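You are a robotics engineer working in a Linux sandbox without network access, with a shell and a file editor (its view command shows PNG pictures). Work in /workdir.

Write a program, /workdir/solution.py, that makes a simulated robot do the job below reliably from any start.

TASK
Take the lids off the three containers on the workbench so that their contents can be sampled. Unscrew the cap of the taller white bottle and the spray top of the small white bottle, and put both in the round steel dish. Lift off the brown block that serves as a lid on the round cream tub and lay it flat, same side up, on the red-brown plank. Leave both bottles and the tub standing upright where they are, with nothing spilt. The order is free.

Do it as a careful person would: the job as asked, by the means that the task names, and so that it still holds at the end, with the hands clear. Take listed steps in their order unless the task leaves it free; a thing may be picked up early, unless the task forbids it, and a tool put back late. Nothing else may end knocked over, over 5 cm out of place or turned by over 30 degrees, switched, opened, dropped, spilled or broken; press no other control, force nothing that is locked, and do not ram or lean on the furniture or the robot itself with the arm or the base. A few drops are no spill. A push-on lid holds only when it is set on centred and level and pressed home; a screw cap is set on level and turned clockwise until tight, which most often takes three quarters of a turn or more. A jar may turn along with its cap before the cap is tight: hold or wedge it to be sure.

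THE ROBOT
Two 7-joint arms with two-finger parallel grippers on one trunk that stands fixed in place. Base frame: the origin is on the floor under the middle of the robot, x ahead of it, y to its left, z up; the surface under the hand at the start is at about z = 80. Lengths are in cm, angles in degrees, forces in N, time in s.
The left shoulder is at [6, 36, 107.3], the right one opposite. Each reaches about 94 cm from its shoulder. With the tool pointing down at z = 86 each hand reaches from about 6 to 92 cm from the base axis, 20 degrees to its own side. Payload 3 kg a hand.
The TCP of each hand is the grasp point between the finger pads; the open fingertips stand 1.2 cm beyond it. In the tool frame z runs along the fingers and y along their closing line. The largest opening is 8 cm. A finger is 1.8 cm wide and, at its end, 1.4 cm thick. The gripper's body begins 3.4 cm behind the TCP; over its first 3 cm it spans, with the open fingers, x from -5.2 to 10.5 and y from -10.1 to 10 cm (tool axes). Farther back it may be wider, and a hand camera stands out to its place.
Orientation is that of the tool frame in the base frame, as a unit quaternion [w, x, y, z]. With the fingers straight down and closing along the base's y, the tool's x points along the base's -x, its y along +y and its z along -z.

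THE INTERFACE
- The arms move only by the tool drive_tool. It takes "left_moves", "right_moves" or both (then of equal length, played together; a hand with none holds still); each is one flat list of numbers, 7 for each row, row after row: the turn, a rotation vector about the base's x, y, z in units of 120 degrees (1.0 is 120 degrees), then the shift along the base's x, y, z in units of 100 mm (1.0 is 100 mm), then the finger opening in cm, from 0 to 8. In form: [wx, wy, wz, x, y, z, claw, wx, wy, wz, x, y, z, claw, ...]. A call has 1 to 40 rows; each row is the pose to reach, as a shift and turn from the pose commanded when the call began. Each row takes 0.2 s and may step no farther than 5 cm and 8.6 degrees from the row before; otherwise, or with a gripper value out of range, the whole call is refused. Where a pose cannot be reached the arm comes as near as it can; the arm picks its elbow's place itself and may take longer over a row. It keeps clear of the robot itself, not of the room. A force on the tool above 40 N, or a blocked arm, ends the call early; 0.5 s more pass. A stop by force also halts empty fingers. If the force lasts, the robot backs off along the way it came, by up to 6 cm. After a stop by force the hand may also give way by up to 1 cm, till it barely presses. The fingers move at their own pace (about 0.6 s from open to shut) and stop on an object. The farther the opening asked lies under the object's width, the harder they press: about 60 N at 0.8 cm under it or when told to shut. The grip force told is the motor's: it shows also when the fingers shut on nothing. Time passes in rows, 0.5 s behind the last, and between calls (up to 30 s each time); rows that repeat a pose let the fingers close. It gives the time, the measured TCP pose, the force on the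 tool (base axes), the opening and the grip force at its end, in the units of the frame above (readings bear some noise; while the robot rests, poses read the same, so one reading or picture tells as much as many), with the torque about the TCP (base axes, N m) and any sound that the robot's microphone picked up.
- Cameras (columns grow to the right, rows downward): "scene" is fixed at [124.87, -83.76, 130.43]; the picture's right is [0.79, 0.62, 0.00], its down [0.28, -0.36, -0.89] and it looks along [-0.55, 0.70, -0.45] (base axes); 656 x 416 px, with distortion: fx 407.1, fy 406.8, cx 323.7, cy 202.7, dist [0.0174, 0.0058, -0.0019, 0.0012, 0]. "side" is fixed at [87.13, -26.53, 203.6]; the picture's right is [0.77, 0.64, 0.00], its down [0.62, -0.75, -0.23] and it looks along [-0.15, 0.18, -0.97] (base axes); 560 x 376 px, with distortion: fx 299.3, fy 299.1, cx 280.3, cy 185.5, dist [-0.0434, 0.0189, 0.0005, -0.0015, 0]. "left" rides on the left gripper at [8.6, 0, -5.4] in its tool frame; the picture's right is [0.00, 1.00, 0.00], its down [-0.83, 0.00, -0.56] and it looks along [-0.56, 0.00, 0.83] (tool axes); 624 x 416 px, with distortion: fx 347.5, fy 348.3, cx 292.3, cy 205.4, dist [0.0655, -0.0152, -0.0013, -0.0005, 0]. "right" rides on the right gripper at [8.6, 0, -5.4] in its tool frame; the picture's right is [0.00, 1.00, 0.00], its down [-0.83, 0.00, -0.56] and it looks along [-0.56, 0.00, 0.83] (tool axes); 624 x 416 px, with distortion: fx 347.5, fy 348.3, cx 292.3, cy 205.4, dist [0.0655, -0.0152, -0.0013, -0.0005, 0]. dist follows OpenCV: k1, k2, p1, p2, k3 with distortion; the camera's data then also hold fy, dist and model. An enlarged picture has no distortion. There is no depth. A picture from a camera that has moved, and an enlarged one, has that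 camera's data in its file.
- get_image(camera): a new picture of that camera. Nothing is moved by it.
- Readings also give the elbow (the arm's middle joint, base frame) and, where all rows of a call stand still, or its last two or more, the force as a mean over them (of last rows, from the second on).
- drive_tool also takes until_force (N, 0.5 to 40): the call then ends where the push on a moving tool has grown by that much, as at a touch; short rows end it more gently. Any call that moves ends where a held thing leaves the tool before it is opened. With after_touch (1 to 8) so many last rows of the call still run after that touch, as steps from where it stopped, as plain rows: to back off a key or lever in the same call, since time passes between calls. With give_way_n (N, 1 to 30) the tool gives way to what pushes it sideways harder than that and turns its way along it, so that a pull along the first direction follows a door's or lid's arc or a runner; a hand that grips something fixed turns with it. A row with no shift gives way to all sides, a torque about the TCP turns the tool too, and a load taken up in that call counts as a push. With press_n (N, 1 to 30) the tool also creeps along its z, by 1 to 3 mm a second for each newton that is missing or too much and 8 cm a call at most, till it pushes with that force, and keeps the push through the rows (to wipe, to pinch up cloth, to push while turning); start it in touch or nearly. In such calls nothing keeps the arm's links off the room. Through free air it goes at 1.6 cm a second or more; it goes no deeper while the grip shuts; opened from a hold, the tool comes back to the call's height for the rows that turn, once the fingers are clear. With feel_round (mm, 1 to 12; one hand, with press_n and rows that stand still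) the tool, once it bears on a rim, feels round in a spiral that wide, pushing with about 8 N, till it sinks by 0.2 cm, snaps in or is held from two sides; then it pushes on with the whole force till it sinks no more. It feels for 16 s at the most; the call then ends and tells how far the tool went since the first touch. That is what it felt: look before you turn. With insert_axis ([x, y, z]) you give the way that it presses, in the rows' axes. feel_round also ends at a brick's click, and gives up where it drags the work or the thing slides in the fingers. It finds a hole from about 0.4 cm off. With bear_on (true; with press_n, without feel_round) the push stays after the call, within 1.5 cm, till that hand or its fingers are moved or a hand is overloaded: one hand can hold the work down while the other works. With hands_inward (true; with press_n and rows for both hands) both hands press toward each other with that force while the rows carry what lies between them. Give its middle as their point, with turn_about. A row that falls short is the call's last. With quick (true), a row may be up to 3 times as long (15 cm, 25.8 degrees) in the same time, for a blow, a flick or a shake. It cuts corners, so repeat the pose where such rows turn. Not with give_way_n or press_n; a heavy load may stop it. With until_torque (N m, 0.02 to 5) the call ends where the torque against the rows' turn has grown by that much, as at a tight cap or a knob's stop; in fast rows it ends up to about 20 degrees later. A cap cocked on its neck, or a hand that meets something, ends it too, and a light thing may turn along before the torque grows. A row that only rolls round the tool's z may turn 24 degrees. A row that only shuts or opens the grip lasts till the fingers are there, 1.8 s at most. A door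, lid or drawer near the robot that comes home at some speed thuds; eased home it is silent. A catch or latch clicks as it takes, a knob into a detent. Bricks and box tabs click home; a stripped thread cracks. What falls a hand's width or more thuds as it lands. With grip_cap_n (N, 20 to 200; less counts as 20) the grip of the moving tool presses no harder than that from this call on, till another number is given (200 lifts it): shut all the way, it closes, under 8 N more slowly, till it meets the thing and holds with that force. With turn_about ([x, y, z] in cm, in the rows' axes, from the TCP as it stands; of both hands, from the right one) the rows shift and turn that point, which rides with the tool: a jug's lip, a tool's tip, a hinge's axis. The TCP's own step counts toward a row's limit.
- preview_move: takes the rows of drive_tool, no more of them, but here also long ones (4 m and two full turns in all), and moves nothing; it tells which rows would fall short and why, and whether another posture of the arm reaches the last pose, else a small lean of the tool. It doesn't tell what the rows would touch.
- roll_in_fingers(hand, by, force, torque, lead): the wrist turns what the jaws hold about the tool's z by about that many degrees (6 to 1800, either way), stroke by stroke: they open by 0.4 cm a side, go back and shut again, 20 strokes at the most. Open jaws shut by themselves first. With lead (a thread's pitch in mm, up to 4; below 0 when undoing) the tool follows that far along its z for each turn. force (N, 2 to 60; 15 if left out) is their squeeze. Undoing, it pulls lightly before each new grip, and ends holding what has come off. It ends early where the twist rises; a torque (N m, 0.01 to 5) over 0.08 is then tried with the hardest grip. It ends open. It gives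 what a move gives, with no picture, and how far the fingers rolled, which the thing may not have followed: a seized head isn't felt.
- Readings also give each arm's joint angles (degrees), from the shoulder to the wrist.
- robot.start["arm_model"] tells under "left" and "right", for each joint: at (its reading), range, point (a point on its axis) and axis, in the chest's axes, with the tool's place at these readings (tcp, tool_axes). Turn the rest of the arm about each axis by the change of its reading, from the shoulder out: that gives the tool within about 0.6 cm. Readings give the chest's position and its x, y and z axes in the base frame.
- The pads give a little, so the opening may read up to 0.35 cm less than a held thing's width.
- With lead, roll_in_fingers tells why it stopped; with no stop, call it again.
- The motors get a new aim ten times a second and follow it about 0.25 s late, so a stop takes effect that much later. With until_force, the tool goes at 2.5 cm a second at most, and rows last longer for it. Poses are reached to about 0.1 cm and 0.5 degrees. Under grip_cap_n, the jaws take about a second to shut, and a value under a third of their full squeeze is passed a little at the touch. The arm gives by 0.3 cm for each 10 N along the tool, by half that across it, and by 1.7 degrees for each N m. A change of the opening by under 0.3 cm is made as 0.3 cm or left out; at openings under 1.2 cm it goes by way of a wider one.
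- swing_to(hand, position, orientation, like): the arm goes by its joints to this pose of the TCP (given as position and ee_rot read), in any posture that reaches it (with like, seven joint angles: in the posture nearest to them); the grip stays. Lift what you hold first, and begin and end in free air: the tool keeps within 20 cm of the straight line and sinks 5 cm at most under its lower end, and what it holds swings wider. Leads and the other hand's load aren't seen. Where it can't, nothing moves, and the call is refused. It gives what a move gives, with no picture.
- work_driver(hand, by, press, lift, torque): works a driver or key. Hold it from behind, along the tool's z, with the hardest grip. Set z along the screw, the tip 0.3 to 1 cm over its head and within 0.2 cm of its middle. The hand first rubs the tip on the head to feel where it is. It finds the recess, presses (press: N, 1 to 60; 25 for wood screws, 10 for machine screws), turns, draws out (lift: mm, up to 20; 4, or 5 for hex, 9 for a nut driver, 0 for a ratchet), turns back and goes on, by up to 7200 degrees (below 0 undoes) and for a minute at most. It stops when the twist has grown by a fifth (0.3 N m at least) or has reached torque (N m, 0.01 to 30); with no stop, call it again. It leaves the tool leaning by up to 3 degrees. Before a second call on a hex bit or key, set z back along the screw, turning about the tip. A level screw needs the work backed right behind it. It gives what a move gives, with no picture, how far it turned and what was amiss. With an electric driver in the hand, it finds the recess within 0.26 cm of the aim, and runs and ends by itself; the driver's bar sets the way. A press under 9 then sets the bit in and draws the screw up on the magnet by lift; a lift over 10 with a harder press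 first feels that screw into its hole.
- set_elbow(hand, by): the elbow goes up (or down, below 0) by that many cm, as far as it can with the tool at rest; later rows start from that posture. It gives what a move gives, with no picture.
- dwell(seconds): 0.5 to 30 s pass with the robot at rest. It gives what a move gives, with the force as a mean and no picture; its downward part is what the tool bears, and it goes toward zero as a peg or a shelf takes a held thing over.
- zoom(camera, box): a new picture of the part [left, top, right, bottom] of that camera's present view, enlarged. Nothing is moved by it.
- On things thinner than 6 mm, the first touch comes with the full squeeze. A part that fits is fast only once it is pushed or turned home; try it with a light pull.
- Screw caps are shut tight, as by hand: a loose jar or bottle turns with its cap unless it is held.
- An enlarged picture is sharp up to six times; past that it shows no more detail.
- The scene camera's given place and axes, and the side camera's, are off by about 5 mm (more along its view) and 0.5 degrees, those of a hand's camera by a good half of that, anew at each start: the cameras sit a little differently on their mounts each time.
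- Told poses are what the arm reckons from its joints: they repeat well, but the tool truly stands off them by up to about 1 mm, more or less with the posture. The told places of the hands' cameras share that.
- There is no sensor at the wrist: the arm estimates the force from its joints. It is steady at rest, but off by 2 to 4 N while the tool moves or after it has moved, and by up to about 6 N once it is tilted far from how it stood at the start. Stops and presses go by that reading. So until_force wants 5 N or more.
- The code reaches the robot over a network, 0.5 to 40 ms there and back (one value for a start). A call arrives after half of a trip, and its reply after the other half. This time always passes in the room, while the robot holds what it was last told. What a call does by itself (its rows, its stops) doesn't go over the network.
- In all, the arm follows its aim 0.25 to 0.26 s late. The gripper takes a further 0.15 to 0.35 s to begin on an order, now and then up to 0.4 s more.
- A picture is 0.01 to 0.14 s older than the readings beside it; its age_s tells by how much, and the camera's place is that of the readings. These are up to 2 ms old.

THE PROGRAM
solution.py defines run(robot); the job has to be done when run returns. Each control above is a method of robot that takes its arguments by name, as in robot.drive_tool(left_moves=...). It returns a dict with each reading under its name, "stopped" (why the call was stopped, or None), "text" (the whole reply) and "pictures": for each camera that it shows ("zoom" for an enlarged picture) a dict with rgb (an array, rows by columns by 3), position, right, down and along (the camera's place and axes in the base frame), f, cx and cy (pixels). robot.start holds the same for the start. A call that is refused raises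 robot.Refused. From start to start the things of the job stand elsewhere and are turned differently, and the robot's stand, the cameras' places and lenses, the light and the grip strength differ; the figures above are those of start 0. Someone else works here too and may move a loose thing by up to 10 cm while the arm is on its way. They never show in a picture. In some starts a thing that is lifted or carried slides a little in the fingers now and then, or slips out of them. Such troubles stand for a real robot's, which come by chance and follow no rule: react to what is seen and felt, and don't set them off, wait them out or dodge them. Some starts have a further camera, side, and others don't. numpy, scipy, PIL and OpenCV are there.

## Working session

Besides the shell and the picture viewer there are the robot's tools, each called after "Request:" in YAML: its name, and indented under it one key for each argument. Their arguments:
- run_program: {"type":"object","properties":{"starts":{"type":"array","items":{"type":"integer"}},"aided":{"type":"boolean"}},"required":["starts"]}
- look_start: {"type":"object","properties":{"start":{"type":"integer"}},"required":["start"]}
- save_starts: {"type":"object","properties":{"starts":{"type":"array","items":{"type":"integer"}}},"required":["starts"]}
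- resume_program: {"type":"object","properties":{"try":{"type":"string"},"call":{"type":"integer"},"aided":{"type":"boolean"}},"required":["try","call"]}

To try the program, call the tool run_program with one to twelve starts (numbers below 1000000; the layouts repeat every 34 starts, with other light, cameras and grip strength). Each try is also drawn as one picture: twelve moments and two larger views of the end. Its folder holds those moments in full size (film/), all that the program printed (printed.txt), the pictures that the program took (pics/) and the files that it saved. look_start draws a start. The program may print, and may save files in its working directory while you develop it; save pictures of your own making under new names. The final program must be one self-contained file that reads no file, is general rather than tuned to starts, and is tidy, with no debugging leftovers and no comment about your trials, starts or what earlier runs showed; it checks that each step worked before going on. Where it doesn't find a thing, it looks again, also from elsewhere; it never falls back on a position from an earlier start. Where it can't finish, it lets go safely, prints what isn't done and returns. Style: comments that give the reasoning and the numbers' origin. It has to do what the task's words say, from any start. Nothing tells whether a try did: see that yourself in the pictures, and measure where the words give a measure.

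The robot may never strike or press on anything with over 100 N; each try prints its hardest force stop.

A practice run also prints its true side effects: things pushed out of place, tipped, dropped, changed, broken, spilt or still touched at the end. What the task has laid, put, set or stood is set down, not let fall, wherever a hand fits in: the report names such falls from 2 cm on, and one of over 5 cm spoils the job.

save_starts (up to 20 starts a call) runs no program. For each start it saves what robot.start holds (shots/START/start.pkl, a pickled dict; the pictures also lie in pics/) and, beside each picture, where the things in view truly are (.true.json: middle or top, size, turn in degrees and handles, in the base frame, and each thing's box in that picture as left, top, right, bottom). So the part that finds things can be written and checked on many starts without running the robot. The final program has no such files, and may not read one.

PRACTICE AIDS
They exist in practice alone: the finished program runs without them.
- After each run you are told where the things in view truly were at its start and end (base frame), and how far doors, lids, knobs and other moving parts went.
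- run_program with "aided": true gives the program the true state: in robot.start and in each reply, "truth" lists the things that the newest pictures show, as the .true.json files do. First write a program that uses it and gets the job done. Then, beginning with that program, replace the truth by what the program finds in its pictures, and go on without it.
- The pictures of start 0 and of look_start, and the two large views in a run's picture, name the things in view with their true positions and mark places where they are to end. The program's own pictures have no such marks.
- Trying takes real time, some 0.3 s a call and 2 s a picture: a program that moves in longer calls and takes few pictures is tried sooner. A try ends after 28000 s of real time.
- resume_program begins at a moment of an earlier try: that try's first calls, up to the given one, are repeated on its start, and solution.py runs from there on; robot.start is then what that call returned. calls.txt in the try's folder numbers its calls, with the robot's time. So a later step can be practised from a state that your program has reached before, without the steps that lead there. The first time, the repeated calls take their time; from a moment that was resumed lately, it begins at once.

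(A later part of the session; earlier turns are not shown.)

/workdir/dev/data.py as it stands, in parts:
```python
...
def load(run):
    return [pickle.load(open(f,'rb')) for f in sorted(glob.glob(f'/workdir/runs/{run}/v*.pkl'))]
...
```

View /workdir/runs/053_start1067/film.png

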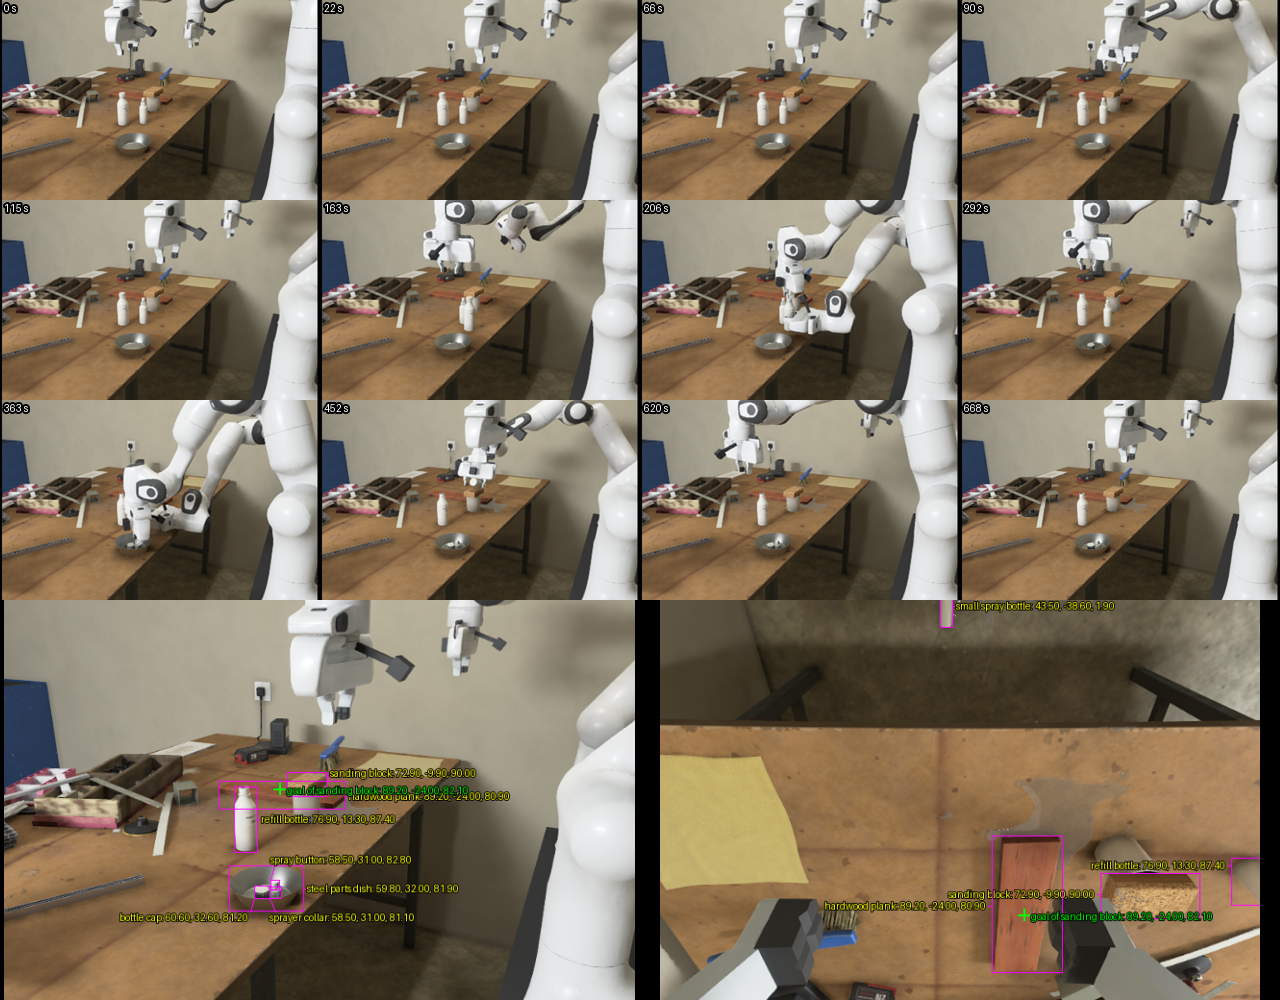

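```bash
cd /workdir && cat src/3b_eyes.py
```

```text
# ---------------------------------------------------------------- finding things

WORKSPACE = np.array([[42.0, -62.0], [98.0, 80.0]])     # the part of the bench that the arms reach
MOVED = 0.8         # a thing found this far from where it was has been moved; fits are good to 0.3

# The least support of a find; straight edges and small things have more look-alikes on a workbench.
# The most distinct things come first: once known, they are blanked out for the others.
SURE = {"plank": 0.8, "tall bottle": 0.6, "dish": 0.6, "spray bottle": 0.6, "block": 0.7, "tub": 0.6,
        "cap": 0.75, "spray top": 0.75}

# Spots that each hand looks at, and from which heading.  Together they cover the workspace from
# several sides, which the cameras' calibration needs too.
SURVEY = {"left": [((66, 48), 30), ((68, 28), -35), ((66, 18), -90)],
          "right": [((72, -34), -30), ((73, -24), 25), ((72, -12), 70)]}


class Eyes:
    """Keeps job.things true to what the hand cameras see."""

    def __init__(self, job):
        self.job, self.things = job, job.things
        self.mounts = np.zeros((2, 6))
        self.lies = {}              # top: the one of its shapes in which it was found
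        self.overview = []          # the survey's views

    def view_of(self, hand, picture):
        other = self.job.other(hand)
        centres, radii = other.balls
        arm = other.kin.link < 7
        # The other arm's links and hand with 1 to spare, and all four fingers.
        balls = [np.c_[centres[arm], radii[arm] + 1], np.c_[placed(HAND, other.pose), HAND[:, 3] + 1][HAND[:, 2] < -3]]
        for either in (hand, other):
            fingers = finger_balls(either.read("finger_gap"))
            balls.append(np.c_[placed(fingers, either.pose), fingers[:, 3]])
        return View(picture, self.mounts[int(hand.side == "right")], np.vstack(balls))

    def snap(self, hand):
        self.job.call("get_image", camera=hand.side)
        return self.view_of(hand, self.job.reading["pictures"][hand.side])

    def shapes(self, name):
        return SHAPES["open " + name if name in self.job.opened else name]

    def shape(self, name):
        return COVERS[name] if self.job.in_dish(name) else self.lies.get(name) or self.shapes(name)[0]

    def scenes(self, views, name, colour):
        """The views with the other things blanked out: they hide this one, or have its colour.
        What it stands on or in does neither."""
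        under = {"block": ("tub", "plank"), **dict.fromkeys(TOPS, ("dish", "plank"))}.get(name, ("plank",))
        others = [(self.shape(key), place) for key, place in self.things.items() if key != name and key not in under]
        return [(view, view.masked(colour, others)) for view in views]

    def haunts(self, name):
        """How and where a thing may lie, as (shape, height of its foot, corners of the area)."""
        shapes = self.shapes(name)
        haunts = [(shape, 0.0, WORKSPACE) for shape in shapes]
        if name == "block":
            haunts.append((shapes[0], TUB_HEIGHT, WORKSPACE))
        if name in ("block", *TOPS) and "plank" in self.things:
            area = self.things["plank"][:2] + PLANK[0] * np.array([[-0.5], [0.5]])
            haunts += [(shape, PLANK[2], area) for shape in shapes]
        return haunts

    def rests(self, name, place):
        """Whether a thing could be at this place: on what gives its foot that height, and not inside another."""
        if name in ("block", *TOPS) and "plank" in self.things and place[3] < TUB_HEIGHT:
            off = np.abs(offset_from(self.things["plank"], place))
            if (off < PLANK[:2] / 2).all() != (place[3] > 0):
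                return False
        if name in TOPS:        # not under the dish, nor some pale thing that lay there before
            if "dish" in self.things and distance(place, self.things["dish"]) < 5.0 or not self.is_bare(place, 0.5):
                return False
        solid = [key for key in (*BOTTLES, "tub") if key != name and key in self.things and key not in self.job.lost]
        return name == "block" or all(distance(place, self.things[key]) > POSTS[key][0][0] + 0.7 for key in solid)

    def find(self, name, views, area=WORKSPACE, least_seen=1.2):
        """The best fit of a thing within the area, if it is a good one."""
        fits = []
        for shape, foot, corners in self.haunts(name):
            low, high = np.maximum(corners[0], area[0]), np.minimum(corners[1], area[1])
            if (low < high).all():
                scenes = self.scenes(views, name, shape.colour)
                places = search(scenes, shape, low, high, foot)
                fits += [fit_outline(scenes, shape, place, 2 * shape.slack) for place in places]
        fits = [fit for fit in fits if fit.seen >= least_seen and self.rests(name, fit.place)]
        best = max(fits, key=lambda fit: fit.support - 0.1 / fit.seen, default=None)
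        log(self, "find", name, fits)  #dev
        return best if best and best.support >= SURE[name] else None

    def note(self, name, fit, last=None):
        last = self.things.get(name, last)
        if name == "dish" and last is not None:
            for lid in filter(self.job.in_dish, TOPS):          # they go where the dish goes
                self.things[lid] = self.things[lid] + np.r_[(fit.place - last)[:2], 0, 0]
        if name == "block" and fit.place[3] == TUB_HEIGHT:
            # The block hides most of the tub, but shows where that is.
            if not self.job.knows("tub") or distance(self.things["tub"], fit.place) > 3.0:
                self.things["tub"] = np.r_[fit.place[:2], 0.0, 0.0]
                self.job.lost.discard("tub")
        self.things[name] = fit.place
        if name in TOPS:
            self.lies[name] = fit.shape
        self.job.lost.discard(name)

    def survey(self):
        """Look the whole bench over, calibrate the cameras and find the things."""
        job, views = self.job, []
        for hand in (job.left, job.right):
            views += [self.snap(hand), *self.tour(hand, SURVEY[hand.side], HIGH_VIEWS)]
            hand.park()
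        calibrate(views, self.mounts)
        self.overview = views
        for name in SURE:
            if name not in TOPS and not job.knows(name):
                job.lost.add(name)
                fit = self.find(name, views)
                if fit:
                    self.note(name, fit)
        for name, place in self.things.items():
            shape = self.shape(name)
            self.note(name, fit_outline(self.scenes(views, name, shape.colour), shape, place, 0.6))

    def tour(self, hand, stations, ranges):
        """A view from each station (spot, heading) that the arm can get to."""
        for spot, heading in stations:
            goal = hand.first_free(viewpoints(np.array(spot), (heading,), ranges))
            if goal:
                hand.travel(*goal)
                yield self.snap(hand)

    def hunt(self, name):
        """Seek a lost thing: from several sides of where it last was, then all over the bench."""
        job, views = self.job, []
        last = self.things.pop(name, None)
        job.lost.discard(name)
        rightward = name in ("plank", "block", "tub") if last is None else last[1] < -5
        for hand in (job.right, job.left) if rightward else (job.left, job.right):
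            job.other(hand).park()
            mirror = 1 if hand is job.left else -1
            near = [] if last is None else [(last[:2], mirror * heading) for heading in (-30, 25, -90, -140)]
            far = [(spot, heading - mirror * 20) for spot, heading in SURVEY[hand.side]]
            for view in self.tour(hand, near + far, NEAR_VIEWS + HIGH_VIEWS):
                views.append(view)
                fit = len(views) >= 2 and self.find(name, views[-4:])
                if fit:
                    self.note(name, fit, last)
                    return
        raise Trouble(f"the {name} cannot be found")

    def look(self, hand, need=None):
        """One picture: measure the thing that is needed afresh, and see whether the upright things,
        which could be knocked, are still in their places.  Gives the view."""
        view = self.snap(hand)
        if need:
            self.follow(view, need, needed=True)
        for name in (*BOTTLES, "tub", "dish"):
            if name != need and name in self.things and view.depth(at_height(self.things[name], 0)) < 65:
                self.follow(view, name, needed=False)
        if need in self.job.lost:
            raise Trouble(f"the {need} is not where it was")
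        return view

    def follow(self, view, name, needed):
        """Update a thing's place from one view.  One that is only seen in passing, maybe from afar,
        keeps its place unless it has clearly left it."""
        shape, place = self.shape(name), self.things[name]
        scenes = self.scenes([view], name, shape.colour)
        fit = fit_outline(scenes, shape, place, 2 * shape.slack)
        log(self, "follow" if needed else "passing", name, [fit])  #dev
        if fit.seen * (1 - fit.blank) < (0.05 if needed else 0.4):
            return                                  # out of sight, or against the pale floor: nothing new is known
        around = place[:2] + [[-13], [13]]          # the task says that things are moved by 10 at most
        near = distance(fit.place, place) < 2 * MOVED
        if fit.support < ((SURE[name] - 0.1) * (1 - fit.blank) if near else SURE[name]):
            fit = self.find(name, [view], around, least_seen=0.5)
        elif name == "plank" and fit.support < 0.9:     # moved lengthwise, it still fits but for its ends
            fit = max(fit, self.find(name, [view], around, least_seen=0.5) or fit, key=lambda fit: fit.support)
        if fit and (needed or distance(fit.place, place) > 2 * MOVED):
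            self.note(name, fit)
        elif not fit and (needed or self.is_gone(view, scenes[0][1], shape, place)):
            self.job.lost.add(name)

    @staticmethod
    def is_gone(view, image, shape, place):
        """Whether the bench shows where the thing should be."""
        points, _ = view.outline(shape, place, 40)
        inside = sample(image, view.project((points + points.mean(0)) / 2))
        return np.sum(inside < 0.15) > 0.5 * np.isfinite(inside).sum()

    def finds_in_dish(self, view, lid):
        """Whether a top lies in the dish; its place is noted if it was not known.  The steel is as
        pale as the tops, but shades smoothly: a top's sharp edges cover a tenth of the floor."""
        if not self.job.knows("dish"):
            return False
        floor = box_surface((-3.2, -3.2, 0), (3.2, 3.2, 0), 0.1)
        floor = at_height(self.things["dish"], DISH_FLOOR) + floor[np.linalg.norm(floor, axis=1) < 3.2]
        sharp = sample(self.scenes([view], lid, "sharp")[0][1], view.project(floor)) > 0.05
        log(self, "dish", lid, sharp.mean())  #dev
        # From low down, the rim and the floor's own edge would get in the way.
        if sharp.mean() < 0.02 or unit(view.position - floor[0])[2] < 0.75:
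            return False
        if not self.job.in_dish(lid):
            self.things[lid] = np.r_[floor[sharp, :2].mean(0), 0.0, DISH_FLOOR]
            self.job.lost.discard(lid)
        return True

    def top_is_on(self, view, name):
        """Whether a bottle that is seen from above ends in a face as white as its flank.  An open
        neck, or the bench behind it, is less than half as white."""
        place, (body, *_, top) = self.things[name], SHAPES[name][0].parts
        face = view.project(at_height(place, top[:, 2].max()) + lathe((0.45, 0))[::4])
        flank = view.project(at_height(place, 0) + body * [0.5, 0.5, 1])
        white = np.exp(view.maps["grey"]) * view.maps["pale"]
        return np.nanmean(sample(white, face)) > 0.65 * np.nanpercentile(sample(white, flank), 80)

    def is_bare(self, spot, radius=4.0):
        """Whether the survey showed bench all round a spot, but for where the known things stand."""
        def bench_share(points):
            pale = np.array([sample(view.masked("pale"), view.project(points)) for view in self.overview])
            known = post_clearance(points[:, None], 0.0, posts_of(self.things)) < 1.0
            return np.where(known, 1.0, (pale < 0.3).sum(0) / np.maximum(np.isfinite(pale).sum(0), 1))

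        # The floor takes on the bench's colour in patches, so the bench's near edge is judged along its length.
        line = np.linspace(*(at_height((min(spot[0] - radius, 65), y), 0) for y in (-50, 65)), 60)
        ring = at_height(spot, 0) + lathe((radius / 2, 0), (radius, 0))[::4]
        return bool(np.mean(bench_share(line) > 0.6) > 0.7 and (bench_share(ring) > 0.3).all())
```

```bash
cd /workdir && cat src/3_vision.py
```

```text
# ---------------------------------------------------------------- pictures

def lathe(*profile):
    """Points on a round, convex part, from its (radius, height) pairs."""
    angles = np.linspace(0, 2 * np.pi, 48, endpoint=False)
    return np.vstack([np.c_[r * np.cos(angles), r * np.sin(angles), np.full(len(angles), z)] for r, z in profile])


def cuboid(size):
    return box_surface(size * [-0.5, -0.5, 0], size * [0.5, 0.5, 1], 2.5)


def lying(parts, droop):
    """The parts on their side, with the axis along x and its far end drooping by that many degrees."""
    parts = [part @ turn("y", 90 + droop).T for part in parts]
    low, high = np.vstack(parts).min(0), np.vstack(parts).max(0)
    return [part - [(low[0] + high[0]) / 2, 0, low[2]] for part in parts]


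@dataclass(frozen=True, eq=False)
class Shape:
    parts: list         # convex parts as points, from the middle of the foot
    colour: str         # the map of a View in which it stands out
    slack: float        # how far off its outline may be at the first, coarse search
    headings: tuple = (0,)


TALL_BODY = [lathe((2.25, 0), (2.45, 0.25), (2.45, 10.4), (1.15, 12.7)), lathe((1.35, 12.95), (1.35, 13.15))]
SPRAY_BODY = [lathe((1.8, 0), (1.9, 0.15), (1.9, 7.7), (0.95, 8.9))]
CAP = [lathe((1.4, 0), (1.4, 1.5), (1.3, 1.6))]
SPRAY_TOP = [lathe((1.2, 0), (1.2, 1.25), (1.05, 1.4)), lathe((0.78, 1.8), (0.78, 3.0), (0.65, 3.15))]

# A top may stand or lie.  On its side, the spray top rests on collar and button, at 15 degrees.
SHAPES = {
    "tall bottle": [Shape(TALL_BODY + [part + 13.5 * UP for part in CAP], "pale", 0.6)],
    "spray bottle": [Shape(SPRAY_BODY + [part + 9.1 * UP for part in SPRAY_TOP], "pale", 0.5)],
    "open tall bottle": [Shape(TALL_BODY + [lathe((1.15, 13.15), (1.15, 14.8))], "pale", 0.6)],
    "open spray bottle": [Shape(SPRAY_BODY + [lathe((0.95, 8.9), (0.95, 10.2))], "pale", 0.5)],
    "tub": [Shape([lathe((3.35, 0), (3.82, TUB_HEIGHT))], "pale", 0.8)],
    "dish": [Shape([lathe((4.2, 0), (7.0, 3.8))], "pale", 1.0)],
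    "plank": [Shape([cuboid(PLANK)], "red", 1.8, tuple(range(0, 180, 10)))],
    "block": [Shape([cuboid(BLOCK)], "cork", 0.9, tuple(range(0, 180, 15)))],
    "cap": [Shape(CAP, "pale", 0.4), Shape(lying(CAP, 0), "pale", 0.4, tuple(range(0, 180, 30)))],
    "spray top": [Shape(SPRAY_TOP, "pale", 0.4), Shape(lying(SPRAY_TOP, 15), "pale", 0.4, tuple(range(0, 360, 30)))],
}

# What a top in the dish may cover, where its place is known from the hand that set it down.  The
# spray top is held at a slant, and shifts by up to 1 as it rights itself.
COVERS = {"cap": Shape([lathe((1.9, 0), (1.9, 2.0))], "pale", 0.4),
          "spray top": Shape([lathe((2.3, 0), (2.3, 3.3))], "pale", 0.4)}


def sample(image, pixels):
    """The image's values at the pixels (..., 2); NaN outside it."""
    flat = np.clip(pixels, -9, 9999).astype(np.float32).reshape(len(pixels), -1, 2)
    return cv2.remap(image, flat, None, cv2.INTER_LINEAR, borderValue=np.nan).reshape(pixels.shape[:-1])


class View:
    """A hand camera's picture, rid of distortion, as maps that are 0 on the bench and near 1 on the
    things.  They come from logarithms of colour ratios less the bench's own, so that brightness,
    shadows and the camera's colour cast drop out."""

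    def __init__(self, picture, mount, robot_balls):
        self.told = np.array(picture["position"]), np.column_stack([picture[k] for k in ("right", "down", "along")])
        self.mount = mount          # the camera's shift and turn from its told place; shared by its views
        self.f = np.array([picture["f"], picture.get("fy", picture["f"])])
        self.centre = np.array([picture["cx"], picture["cy"]])
        matrix = np.array([[self.f[0], 0, self.centre[0]], [0, self.f[1], self.centre[1]], [0, 0, 1]])
        rgb = picture["rgb"].astype(np.float32)
        source = cv2.initUndistortRectifyMap(matrix, np.array(picture.get("dist", np.zeros(5)), float), None, matrix,
                                             rgb.shape[1::-1], cv2.CV_32FC1)
        rgb = cv2.remap(rgb, *source, cv2.INTER_LINEAR, borderMode=cv2.BORDER_REPLICATE)
        self.hidden = np.uint8(cv2.remap(np.ones(rgb.shape[:2], np.float32), *source, cv2.INTER_LINEAR) < 1)
        self.settle()
        for ball in robot_balls:
            self.hide_ball(ball[:3], ball[3])

        red, green, blue = np.moveaxis(np.log(cv2.GaussianBlur(rgb, (0, 0), 0.6) + 8), 2, 0)
        orange, yellow = red - blue, green - (red + blue) / 2
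        # The bench is the commonest orange thing in view; the plank, as orange, is 0.2 less yellow.
        bench = (self.hidden == 0) & (orange > 0.7 * np.percentile(orange[self.hidden == 0], 85))
        bench &= yellow > np.percentile(yellow[bench], 80) - 0.08
        orange, yellow = orange - np.median(orange[bench]), yellow - np.median(yellow[bench])
        sharp = np.abs(green - cv2.GaussianBlur(green, (0, 0), 2.0))
        speckle = cv2.GaussianBlur(cv2.medianBlur(sharp, 5), (0, 0), 1.0)
        cork = np.clip(cv2.GaussianBlur(yellow, (0, 0), 1.0) / 0.05, -0.5, 1) + np.clip(speckle / 0.03, 0, 1)
        # Each map is scaled by the contrast that its things have against the bench.
        self.maps = {"pale": np.clip(-orange / 0.55, -0.1, 1), "red": np.clip(-yellow / 0.15, 0, 1),
                     "cork": cork / 2, "grey": green, "sharp": sharp}

    def settle(self):
        """Take up the mount's present estimate."""
        self.position = self.told[0] + self.told[1] @ self.mount[:3]
        self.axes = self.told[1] @ Rotation.from_rotvec(self.mount[3:], degrees=True).as_matrix()

    def depth(self, points):
        return (points - self.position) @ self.axes[:, 2]

    def project(self, points):
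        local = (points - self.position) @ self.axes
        return local[..., :2] / np.maximum(local[..., 2:], 0.01) * self.f + self.centre

    def on_bench(self, pixels):
        rays = np.c_[(pixels - self.centre) / self.f, np.ones(len(pixels))] @ self.axes.T
        return self.position[:2] + rays[:, :2] * (BENCH - self.position[2]) / rays[:, 2:]

    def hide_ball(self, centre, radius):
        points = centre + radius * BALL
        points = points[self.depth(points) > 1.0]
        if len(points) > 2:
            cv2.fillConvexPoly(self.hidden, cv2.convexHull(np.int32(self.project(points))), 1)

    def hulls(self, shape, place):
        """Each part's silhouette as (corners in the room, corners in the picture)."""
        hulls = []
        for part in shape.parts:
            points = part @ turn("z", place[2]).T + at_height(place, place[3])
            points = points[self.depth(points) > 2.0]
            if len(points) > 2:
                pixels = self.project(points).astype(np.float32)
                order = cv2.convexHull(pixels, returnPoints=False)[:, 0]
                hulls.append((points[order], pixels[order]))
        return hulls

    def outline(self, shape, place, count):
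        """About count points in the room that lie on a thing's silhouette, and its outward normals
        in the picture there."""
        hulls = self.hulls(shape, place)
        points, normals = [np.zeros((0, 3))], [np.zeros((0, 2))]
        sides = [np.linalg.norm(np.roll(corners, -1, 0) - corners, axis=1) for corners, _ in hulls]
        for i, (corners, pixels) in enumerate(hulls):
            ends = np.cumsum(sides[i])
            at = np.arange(0, ends[-1] - 1e-6, sides[0].sum() / count)
            k = np.searchsorted(ends, at, side="right")
            edge, flat = (np.roll(corners, -1, 0) - corners)[k], (np.roll(pixels, -1, 0) - pixels)[k]
            found = corners[k] + edge * (1 - (ends[k] - at) / sides[i][k])[:, None]
            free = [all(cv2.pointPolygonTest(other, pixel, True) < -1 for j, (_, other) in enumerate(hulls) if j != i)
                    for pixel in self.project(found).tolist()]
            points.append(found[free])
            normals.append(unit(flat[free][:, ::-1] * [1, -1]))
        return np.vstack(points), np.vstack(normals)

    def masked(self, colour, others=()):
        """A map with NaN where the robot or one of the other things (shape, place) is."""
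        hidden = np.zeros_like(self.hidden)
        for shape, place in others:
            for _, pixels in self.hulls(shape, place):
                cv2.fillConvexPoly(hidden, np.int32(np.round(pixels)), 1)
        hidden = cv2.dilate(hidden, np.ones((3, 3), np.uint8)) | self.hidden
        return np.where(hidden, np.float32(np.nan), self.maps[colour])


BALL = unit(box_surface((-1, -1, -1), (1, 1, 1), 0.7))


def calibrate(views, mounts):
    """Find how the hand cameras really sit, from marks on the bench that several pictures show.
    The pictures are laid flat on the bench; a patch must then fall on the same spot in each."""
    cell, half, reach = 0.125, 20, 12           # patches 5 wide, sought within 1.5
    grid = np.stack(np.meshgrid(np.arange(40, 105, cell), np.arange(-70, 85, cell), BENCH, indexing="ij"), -1)[:, :, 0]
    flats = []
    for view in views:
        texture = view.maps["grey"] - cv2.GaussianBlur(view.maps["grey"], (0, 0), 5)
        bare = (view.hidden == 0) & (view.maps["pale"] < 0.3) & (cv2.blur(view.maps["red"], (15, 15)) < 0.5)
        bare = cv2.erode(np.uint8(bare), np.ones((7, 7), np.uint8))
        flat = sample(np.where(bare, texture, np.float32(np.nan)), view.project(grid))
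        flat[view.depth(grid) > 70] = np.nan
        flats.append(flat)
    matches = []
    for a, b in itertools.combinations(range(len(views)), 2):
        pairs = []
        for i, j in itertools.product(*(range(half + reach, size - half - reach, 30) for size in grid.shape[:2])):
            patch = flats[a][i - half:i + half + 1, j - half:j + half + 1]
            field = flats[b][i - half - reach:i + half + reach + 1, j - half - reach:j + half + reach + 1]
            if np.isfinite(patch).all() and np.isfinite(field).all():
                score = cv2.matchTemplate(field, patch, cv2.TM_CCOEFF_NORMED)
                _, best, _, (v, u) = cv2.minMaxLoc(score)
                if best > 0.55 and 0 < min(u, v) and max(u, v) < 2 * reach:
                    off = [u + vertex(*score[u - 1:u + 2, v]) - reach, v + vertex(*score[u, v - 1:v + 2]) - reach, 0]
                    pairs.append([views[a].project(grid[i, j]), views[b].project(grid[i, j] + cell * np.array(off))])
        if pairs:
            matches.append((views[a], views[b], np.array(pairs)))

    def misfit(values):
        mounts[:] = values.reshape(mounts.shape)
        for view in views:
            view.settle()
        # Marks are found to about 0.1; the task gives the mounts' spread as 0.3 and 0.3 degrees.
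        gaps = [(a.on_bench(pairs[:, 0]) - b.on_bench(pairs[:, 1])).ravel() / 0.1 for a, b, pairs in matches]
        return np.concatenate([*gaps, values / 0.3])

    misfit(least_squares(misfit, np.zeros(mounts.size), loss="soft_l1").x)
    return matches  #dev


def vertex(before, peak, after):
    """Where the parabola through three values one step apart has its top, from the middle one."""
    return np.clip((after - before) / np.maximum(2 * (2 * peak - before - after), 1e-9), -0.5, 0.5)


@dataclass
class Fit:
    shape: Shape
    place: np.ndarray
    support: float      # share of the visible outline along which the pictures show an edge
    seen: float         # how much of the outline is visible, summed over the pictures
    blank: float = 0.0  # share of the visible outline of a pale thing that is pale on both sides


def fit_outline(scenes, shape, place, reach):
    """Move a thing's outline onto the edges in the scenes (view, map), from up to reach away."""
    start, place = place, np.array(place, float)
    for spread in (reach, reach / 2, reach / 4, 0.25, 0.25):
        slopes, offsets, strong, blank, tolerances, seen = [], [], [], [], [], 0.0
        for view, image in scenes:
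            points, normals = view.outline(shape, place, 160)
            pixels = view.project(points)
            visible = np.isfinite(sample(image, pixels)) if len(points) else []
            if np.sum(visible) < 8:
                continue
            share = 1 / len(points)
            points, normals, pixels = points[visible], normals[visible], pixels[visible]
            scale = view.f[0] / np.median(view.depth(points))           # pixels a cm
            gap = int(np.clip(0.1 * scale, 1, 3)) + 1 + (shape.colour == "cork")
            span = int(max(3, spread * scale))
            steps = np.arange(-span - gap - 1, span + gap + 2)
            profile = sample(image, pixels[:, None] + steps[:, None] * normals[:, None])
            drop = profile[:, :-2 * gap] - profile[:, 2 * gap:]
            clear = np.isfinite(drop[:, span + 1])
            drop = np.nan_to_num(drop)
            steps = steps[gap:-gap]
            k = 1 + np.argmax((drop * np.exp(-0.5 * (steps / span) ** 2))[:, 1:-1], axis=1)
            rows = np.arange(len(k))
            offset = steps[k] + vertex(drop[rows, k - 1], drop[rows, k], drop[rows, k + 1])
            # How far each point's pixel goes along its normal for a cm in x or y, or a degree.
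            swirl = np.radians(np.cross(UP, points - at_height(place, 0))) * (len(shape.headings) > 1)
            slope = [((view.project(points + 0.01 * move) - pixels) * normals).sum(1) / 0.01
                     for move in ([1, 0, 0] * np.ones(3), [0, 1, 0] * np.ones(3), swirl)]
            slopes.append(np.column_stack(slope)[clear])
            offsets.append(offset[clear])
            strong.append(drop[rows, k][clear] > 0.12)
            blank.append(~(profile[clear] < 0.5).any(1) & (shape.colour == "pale"))
            tolerances.append(np.full(clear.sum(), max(1.3, 0.22 * shape.slack * scale) + (shape.colour == "cork")))
            seen += share * clear.sum()
        if not seen:
            return Fit(shape, place, 0.0, 0.0)
        slopes, offsets, strong, blank, tolerances = map(np.concatenate, (slopes, offsets, strong, blank, tolerances))
        # Robust least squares; a weak pull toward the start settles what the pictures leave open.
        step, stay = np.zeros(3), np.diag([4.0, 4.0, 0.1])
        for loosen in (4, 2, 1, 1):
            weights = strong / tolerances ** 2 / (1 + ((offsets - slopes @ step) / (loosen * tolerances)) ** 2) ** 2
            weighted = slopes.T * weights
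            step = np.linalg.solve(weighted @ slopes + stay, weighted @ offsets + stay @ (start - place)[:3])
        place[:3] += step
    matched = strong & (np.abs(offsets - slopes @ step) < tolerances)
    return Fit(shape, place, float(matched.mean()), seen, float(np.mean(blank & ~matched)))


def search(scenes, shape, low, high, foot):
    """The likeliest places for a thing between the corners low and high, best first: those where its
    colour fills the outline and stops there.  The outline hardly changes over a tile of 10 by 10."""
    cell = min(1.0, shape.slack * 1.25)
    spots = np.stack(np.meshgrid(*(np.arange(a, b + cell, cell) for a, b in zip(low, high))), -1).reshape(-1, 2)
    middles = np.c_[spots, np.full(len(spots), BENCH + foot + shape.parts[0][:, 2].mean())]
    tiles = np.unique((spots - low) // 10, axis=0, return_inverse=True)[1].ravel()
    scores = np.zeros((len(spots), len(shape.headings)))
    for view, image in scenes:
        inner = sample(image, view.project(middles))
        hopeful = ~(inner < 0.2) & (np.abs(view.project(middles) / view.centre - 1).max(1) < 1.3)
        for tile in np.unique(tiles[hopeful]):
            chosen = np.flatnonzero(hopeful & (tiles == tile))
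            anchor = spots[chosen].mean(0)
            for k, heading in enumerate(shape.headings):
                points, normals = view.outline(shape, [*anchor, heading, foot], 40)
                if len(points):
                    pixels = view.project(points + np.c_[spots[chosen] - anchor, np.zeros(len(chosen))][:, None])
                    across = normals * (shape.slack * view.f[0] / view.depth(points))[:, None]
                    drop = sample(image, pixels - across) - sample(image, pixels + across)
                    scores[chosen, k] += np.nansum(np.clip(drop, -0.35, 0.35), axis=1) / len(points)
    places = []
    while len(places) < 4 and scores.max() > 0.08:
        i, k = np.unravel_index(np.argmax(scores), scores.shape)
        places.append(np.array([*spots[i], shape.headings[k], foot]))
        scores[np.linalg.norm(spots - spots[i], axis=1) < 3 * shape.slack] = 0
    return places
```

```bash
cd /workdir && python - <<'EOF'
import glob,cv2,numpy as np,re
d='runs/053_start1067'
calls=[l.split() for l in open(d+'/calls.txt')]
g=[(int(c[0]),c[1]) for c in calls if c[3]=='get_image']
p=[f for f in sorted(glob.glob(d+'/pics/*.png')) if '/000_' not in f]
print(len(g),len(p))
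m={c:(f,t) for (c,t),f in zip(g,p)}
ims=[]
for c in (37,42,79,227,233,259,264,276,281):
    f,t=m[c]; im=cv2.resize(cv2.imread(f),(468,312),interpolation=cv2.INTER_AREA); cv2.putText(im,f'call {c} t{t} {f[-13:]}',(4,18),0,.55,(0,255,255),2); ims.append(im)
cv2.imwrite('dev/v.png',np.vstack([np.hstack(ims[i:i+3]) for i in range(0,9,3)]))
EOF
ls runs/053_start1067/film; cat src/4_plan.py
```

```text
115 115
00_0s.png
01_22s.png
02_66s.png
03_90s.png
04_115s.png
05_163s.png
06_206s.png
07_292s.png
08_363s.png
09_452s.png
10_620s.png
11_668s.png


# ---------------------------------------------------------------- planning

HOLD_Z = 5.9        # the level hand's back box hangs 5.2 under the TCP, which leaves it 0.7 over the bench
STAND_OFF = 2.5     # the level hand comes down this far short of the bottle, then moves in
HOVER_Z = 23.0      # TCP height at which the hand, level or pointing down, clears the tallest thing (15.1)
CARRY_LIFT = 0.4    # a bottle is carried this far over the bench, so that it would stay upright if it slid


def posts_of(things, without=()):
    """The things (name: place) as upright posts: rows of x, y, radius and the top's z."""
    posts = []
    for name, (x, y, heading, foot) in things.items():
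        if name in without:
            continue
        if name in POSTS:
            posts += [(x, y, radius, BENCH + foot + top) for radius, top in POSTS[name]]
        else:
            size, count = (PLANK, 8) if name == "plank" else (BLOCK, 3)
            piece = size[0] / count
            for s in (np.arange(count) - (count - 1) / 2) * piece:
                centre = np.array([x, y]) + s * direction(heading)[:2]
                posts.append((*centre, np.hypot(piece, size[1]) / 2, BENCH + foot + size[2]))
    return np.array(posts).reshape(-1, 4)


def raised(pose, height):
    return at_height(pose[0], height), pose[1]


# (TCP short of a spot, TCP height) at which that is in the middle of the picture: the camera sits
# 8.6 behind and 5.4 over the TCP and looks 34 degrees forward from straight down.
NEAR_VIEWS = ((15, 30), (8, 30), (22, 38))
HIGH_VIEWS = ((22, 38), (14, 38))


def viewpoints(xy, headings, ranges=NEAR_VIEWS):
    return [(at_height(xy[:2] - back * direction(heading)[:2], height), pointing_down(heading))
            for back, height in ranges for heading in headings]


@dataclass
class Opening:
    """How the two hands work on a bottle."""
    merit: float
    hold_heading: float
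    hold_joints: np.ndarray     # right arm, hovering over its stand-off
    turn_heading: float         # left hand at the start of a stroke
    turn_lean: float
    stroke: int
    turn_joints: np.ndarray     # left arm, hovering over the top


def hold_poses(xy, heading):
    """Hover, stand-off and grasp of the holding hand."""
    grasp = at_height(xy, HOLD_Z), pointing_level(heading)
    short = grasp[0] - STAND_OFF * direction(heading), grasp[1]
    return [raised(short, HOVER_Z), short, grasp]


def plan_strokes(left, bottle, xy, heading, posts, holder):
    """The longest stroke of the left hand over a bottle that is held along heading.  Its closing
    line stays within 45 degrees of square to the holder, so that the fingers miss that one's camera."""
    top = at_height(xy, bottle.grip_z)
    offsets = np.arange(-45, 46, 15)
    plans = []
    for facing, lean in ((heading, bottle.lean), (heading + 180, -bottle.lean)):
        poses = [(top, pointing_down(facing + offset, lean)) for offset in offsets]
        free = hand_clearance(poses, posts) >= MARGIN
        spans = [(a, b) for a, b in itertools.combinations(range(len(poses)), 2) if b - a >= 3 and free[a:b + 1].all()]
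        for a, b in sorted(spans, key=lambda span: span[0] - span[1]):
            way = along([raised(poses[a], HOVER_Z), poses[a]])[:-1] + poses[a:b + 1]
            way += along([poses[b], raised(poses[b], HOVER_Z)])[1:]
            found = left.best_path(way, posts, holder)
            if found:
                stroke = int(offsets[b] - offsets[a])
                plans.append((found[0] + stroke / 45, facing + offsets[a], lean, stroke, found[1][0]))
                break
    return max(plans, key=lambda plan: plan[0], default=None)


def plan_opening(left, right, bottle, xy, posts):
    """The best way to hold and unscrew a bottle at xy, or None."""
    holds = []
    for heading in range(-20, 121, 10):
        poses = hold_poses(xy, heading)
        if hand_clearance(poses[1:], posts).min() >= MARGIN:
            found = right.best_path(along(poses)[::-1], posts)
            if found:
                holds.append((found[0], heading, found[1]))
    plans = []
    for merit, heading, path in sorted(holds, key=lambda hold: -hold[0]):
        strokes = plan_strokes(left, bottle, xy, heading, posts, (right.balls(path[0])[0], right.radius))
        if strokes:
            plans.append(Opening(merit + strokes[0], heading, path[-1], *strokes[1:]))
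        if len(plans) == 3:
            break
    return max(plans, key=lambda plan: plan.merit, default=None)


def plan_shift(left, bottle, start, end, posts, is_bare):
    """How the left hand carries a bottle by its top from start to end: (poses, joints at hover).

    It moves along the closing line only.  Should the bottle slide down and scrape the bench, the
    pads' flat faces then keep it upright; across that line it would swing in them like a hinge.
    Where the straight way is barred, it goes round a corner and turns there."""
    start, end = np.array(start[:2]), np.array(end[:2])
    aside = direction(bearing(end - start) % 180 + 90)[:2]       # alike both ways: the way back undoes the turn
    # To or from a tight spot, a way that is no tighter will do.
    ends = np.array([at_height(start, 0), at_height(end, 0)])
    margin = min(MARGIN, post_clearance(ends, bottle.radius, posts) - 0.05)
    for detour, lean in itertools.product((0, 4, -4, 8, -8), (0, -20, 20)):
        corners = [start, (start + end) / 2 + detour * aside, end] if detour else [start, end]
        legs = list(zip(corners, corners[1:]))
        line = np.vstack([np.linspace(at_height(a, 0), at_height(b, 0), 20) for a, b in legs])
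        if post_clearance(line, bottle.radius, posts) < margin or not all(map(is_bare, corners[1:-1])):
            continue
        plans = []
        for facing in (90, -90):
            poses = [(at_height(xy, bottle.grip_z), pointing_down(bearing(b - a) + facing, lean))
                     for a, b in legs for xy in (a, b)]
            way = along([raised(poses[0], HOVER_Z), *poses, raised(poses[-1], HOVER_Z)], step=2.5)
            found = hand_clearance(way, posts).min() >= MARGIN and left.best_path(way, posts)
            if found:
                plans.append((found[0], poses, found[1][0]))
        if plans:
            return max(plans, key=lambda plan: plan[0])[1:]
    return None


def plan_station(left, right, bottle, xy, posts, is_bare):
    """The nearest bare spot to which a bottle can be carried and where it can be opened with room to spare."""
    fallback = None
    wider = posts + [0, 0, 0.7, 0]      # the bottle may come to stand a little off the spot
    for reach in (4, 7, 10, 14, 18, 23, 29):
        if fallback and reach > 2 * fallback[1]:
            break
        plans = []
        for heading in range(90, 331, 30):
            spot = np.asarray(xy[:2]) + reach * direction(heading)[:2]
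            opening = is_bare(spot) and plan_opening(left, right, bottle, spot, wider)
            if opening and all(plan_shift(left, bottle, a, b, wider, is_bare) for a, b in ((xy, spot), (spot, xy))):
                plans.append((opening.merit, spot))
        if plans:
            merit, spot = max(plans, key=lambda plan: plan[0])
            if merit > 8.0:             # of 12 at most: gaps of 2 and more, joints with slack, long strokes
                return spot
            fallback = fallback or (spot, reach)
    return fallback and fallback[0]


def low_way(start, goal, spin, lowest, posts, load):
    """From the pose start to over the spot goal, turning by spin on the way.  The load (balls in
    the tool frame) comes down as early as it and the hand clear the posts by 1.5, which allows for
    its sliding in the fingers; should it slip out, it then has little way to fall."""
    balls = np.vstack([HAND, load])
    shift = np.r_[goal[:2] - start[0][:2], 0.0]
    steps = np.linspace(0, 1, 2 + int(max(np.linalg.norm(shift) / 2.0, abs(spin) / 8)))
    way = [(start[0] + shift * t, turn("z", spin * t) @ start[1]) for t in steps]
    heights = np.full(len(way), lowest)
    for i, pose in enumerate(way):
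        while heights[i] < HOVER_Z and hand_clearance([raised(pose, heights[i])], posts, balls)[0] < 1.5:
            heights[i] += 0.5
    heights = np.maximum.accumulate(np.maximum(heights, np.r_[heights[0], heights[:-1]])[::-1])[::-1]
    return [raised(pose, height) for pose, height in zip(way, heights)]


BLOCK_GRIP = 1.75   # TCP over the block's underside: the fingertips end 0.5 over the tub, which is the wider


def block_grip(things):
    """The TCP height at which the block is taken, and that of its lowest edge.  One that has slipped
    out by the plank may lean on that one's edge; the fingertips then stay 0.25 over the plank."""
    block = things["block"]
    by_plank = (np.abs(offset_from(things["plank"], block)) < PLANK[:2] / 2 + BLOCK[0] / 2 + 1).all()
    if by_plank and block[3] < TUB_HEIGHT:
        return PLANK[2] + 1.2 + 0.25, 0.0
    return block[3] + BLOCK_GRIP, block[3]


def block_way(grasp, things, shift, spin):
    """From the grasp to the pose in which the block lies on the plank, shift from its middle."""
    block, plank = things["block"], things["plank"]
    height, foot = block_grip(things)
    corners = cuboid(BLOCK) @ turn("z", block[2]).T + at_height(block, foot)
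    load = np.c_[(corners - grasp[0]) @ grasp[1], np.zeros(len(corners))]
    goal = at_height(plank, 0) + shift * direction(plank[2]) + turn("z", spin) @ (grasp[0] - at_height(block, 0))
    way = low_way(grasp, goal, spin, PLANK[2] + height - foot + 1.5, posts_of(things, ("block", "plank")), load)
    return way + [raised(way[-1], PLANK[2] + BLOCK_GRIP)]


def plan_block(right, things):
    """How the right hand takes the block and lays it along the plank, as near the middle as it
    reaches: (grasp pose, shift along the plank, turn of the block, joints at hover), or None."""
    block, plank = things["block"], things["plank"]
    posts = posts_of(things, ("block", "plank") + ("tub",) * int(block[3] > PLANK[2]))
    align = (plank[2] - block[2] + 90) % 180 - 90
    toward = np.sign((right.shoulder[:2] - plank[:2]) @ direction(plank[2])[:2])
    # Leaning, and gripping 3 off the middle to that side, add reach and get the hand past a
    # neighbour.  Beyond these angles its camera would meet the plank, or its body the block.
    grips = [(lean, 0) for lean in (0, -12, 12, -24, 24)], [(35, 0), (-24, -3), (24, 3), (35, 3)]
    for shift, lean, off in ((shift, *grip) for kind in grips for shift in (0, 3, 6, 9, 11.5, -4, -8) for grip in kind):
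        plans = []
        for heading, spin in itertools.product((block[2], block[2] + 180), (align, align - 180 * np.sign(align))):
            grasp = at_height(block, block_grip(things)[0]) + off * direction(heading), pointing_down(heading, lean)
            way = block_way(grasp, things, toward * shift, spin)
            poses = along([raised(grasp, HOVER_Z), grasp, *way[:-1:2], way[-1], raised(way[-1], HOVER_Z)])
            found = hand_clearance(poses, posts).min() >= MARGIN and right.best_path(poses, posts)
            if found:
                plans.append((found[0] - abs(spin) / 90, grasp, toward * shift, spin, found[1][0]))
        if plans:
            return max(plans, key=lambda plan: plan[0])[1:]
    return None


TOP_LOAD = np.array([[0.0, 0.0, 0.0, 1.5]])     # a screw top between the pads, as a ball
DISH_GRIP = DISH_FLOOR + 1.5    # TCP height for setting a top down; the fingertips stay just off the floor


def plan_dish(left, start, joints, things, taken, right):
    """The left hand's way from start to a free place in the dish, or None.  taken lists the places
    of tops that lie there; right is the other arm (its balls' centres and radii)."""
    dish, heading = things["dish"], bearing(-start[1][:, 0])
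    posts = posts_of(things, ("dish", "cap", "spray top"))
    low = right[0][:, 2] < BENCH + HOVER_Z
    holder = np.c_[right[0][low, :2], right[1][low], right[0][low, 2] + right[1][low]]
    plans = []
    for spin in sorted(range(-120, 121, 30), key=abs):
        # 1.6 from the middle along the pads, so that the fingers stay on the floor (radius 3.9).
        side = 1.6 * direction(heading + spin)[:2]
        gaps = [min([distance(dish[:2] + s * side, other) for other in taken], default=4.0) for s in (1, -1)]
        spot = dish[:2] + (side if gaps[0] >= gaps[1] else -side)
        way = low_way(start, spot, spin, 4.0, np.vstack([posts_of(things, ("cap", "spray top")), holder]), TOP_LOAD)
        down = way[-1][0], pointing_down(heading + spin)
        way += [down, raised(down, DISH_GRIP)]
        found = left.best_path(along([*way[::2], way[-1], raised(down, HOVER_Z)]), posts, right, joints)
        if found:
            plans.append((found[0] + 4 * min(max(gaps), 3.1) - abs(spin) / 90, way))
    return max(plans, key=lambda plan: plan[0])[1] if plans else None


def plan_pickup(left, name, things):
    """How the left hand takes a top off the bench: (grasp pose, joints at hover), or None.  The
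    pads close across the way it lies; beside a bottle the hand leans away from that."""
    top, posts = things[name], posts_of(things, [name])
    for askew, lean in sorted(itertools.product((0, 20, -20, 45, -45, 70, -70, 90), (0, 15, -15, 30, -30, 45)),
                              key=lambda choice: abs(choice[0]) + abs(choice[1])):
        plans = []
        for heading in (top[2] + askew, top[2] + askew + 180):
            axes = pointing_down(heading, lean)
            # The fingertips (1.2 long, 0.9 to each side) end 0.15 over the bench.
            grasp = at_height(top, top[3] + 0.15 - 1.2 * axes[2, 2] + 0.9 * abs(axes[2, 0])), axes
            poses = along([raised(grasp, HOVER_Z), grasp], step=2.5)
            found = hand_clearance(poses, posts).min() >= MARGIN / 2 and left.best_path(poses, posts - [0, 0, 0.5, 0])
            if found:
                plans.append((found[0], grasp, found[1][0]))
        if plans:
            return max(plans, key=lambda plan: plan[0])[1:]
    return None
```

View /workdir/dev/v.png

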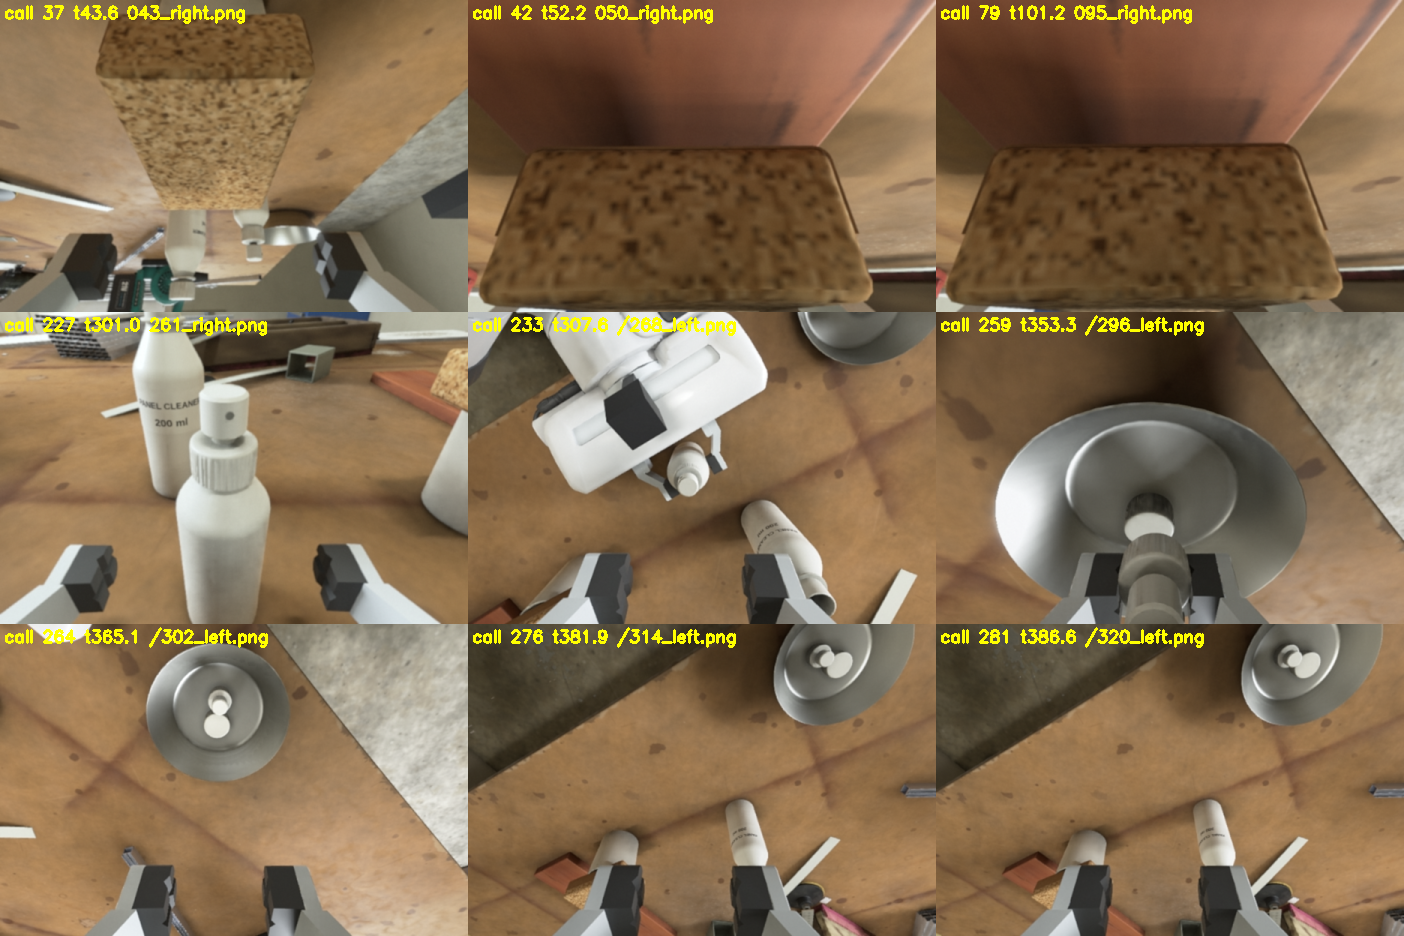

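```bash
cd /workdir
python - <<'EOF'
import json
j=json.load(open('runs/053_start1067/pics/000_scene.json')); print({k:v for k,v in j.items()})
import numpy as np
p=np.array([65,7.6,86.])-j['position']; z=p@j['along']; print(j['cx']+j['f']*(p@j['right'])/z, j['cy']+j['f']*(p@j['down'])/z)
EOF
cat > dev/probe5.py <<'EOF'
import numpy as np
from scipy.spatial.transform import Rotation
def run(robot):
    r=robot.start
    def show(tag,r):
        print(tag,r['stopped'],r['right_position'],r['right_contact_force'],r['right_wrist_torque'],r['right_finger_gap'],r['right_finger_force'])
        robot.get_image(camera='right')
    show('start',r); print(r['right_ee_rot'])
    w,x,y,z=r['right_ee_rot']; A=Rotation.from_quat([x,y,z,w]).as_matrix()
    claw=r['right_finger_gap']+1
    r=robot.drive_tool(right_moves=[0,0,0,0,0,0,claw]); show('open',r)
    rows=[[0,0,0,*(-2.5*s*A[:,2]/10),claw] for s in (.25,.5,.75,1)]
    r=robot.drive_tool(right_moves=np.ravel(rows).tolist()); show('back',r)
    r=robot.drive_tool(right_moves=[0,0,0,0,0,0,8]); show('wide',r)
    rows=[[0,0,0,0,0,1.71*s,8] for s in (.2,.4,.6,.8,1)]
    r=robot.drive_tool(right_moves=np.ravel(rows).tolist()); show('up',r)
EOF
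cp dev/probe5.py solution.py
```

```text
{'position': [9.17, 112.09, 130.57], 'right': [-0.8945, -0.4471, 0.0], 'down': [-0.1363, 0.2727, -0.9524], 'along': [0.4259, -0.8519, -0.3049], 'f': 569.8, 'cx': 323.7, 'cy': 202.7, 'fy': 569.4, 'dist': [0.0174, 0.0058, -0.0019, 0.0012, 0], 'model': 'radial', 'age_s': 0.065}
309.1714333348623 231.3040432537686
```

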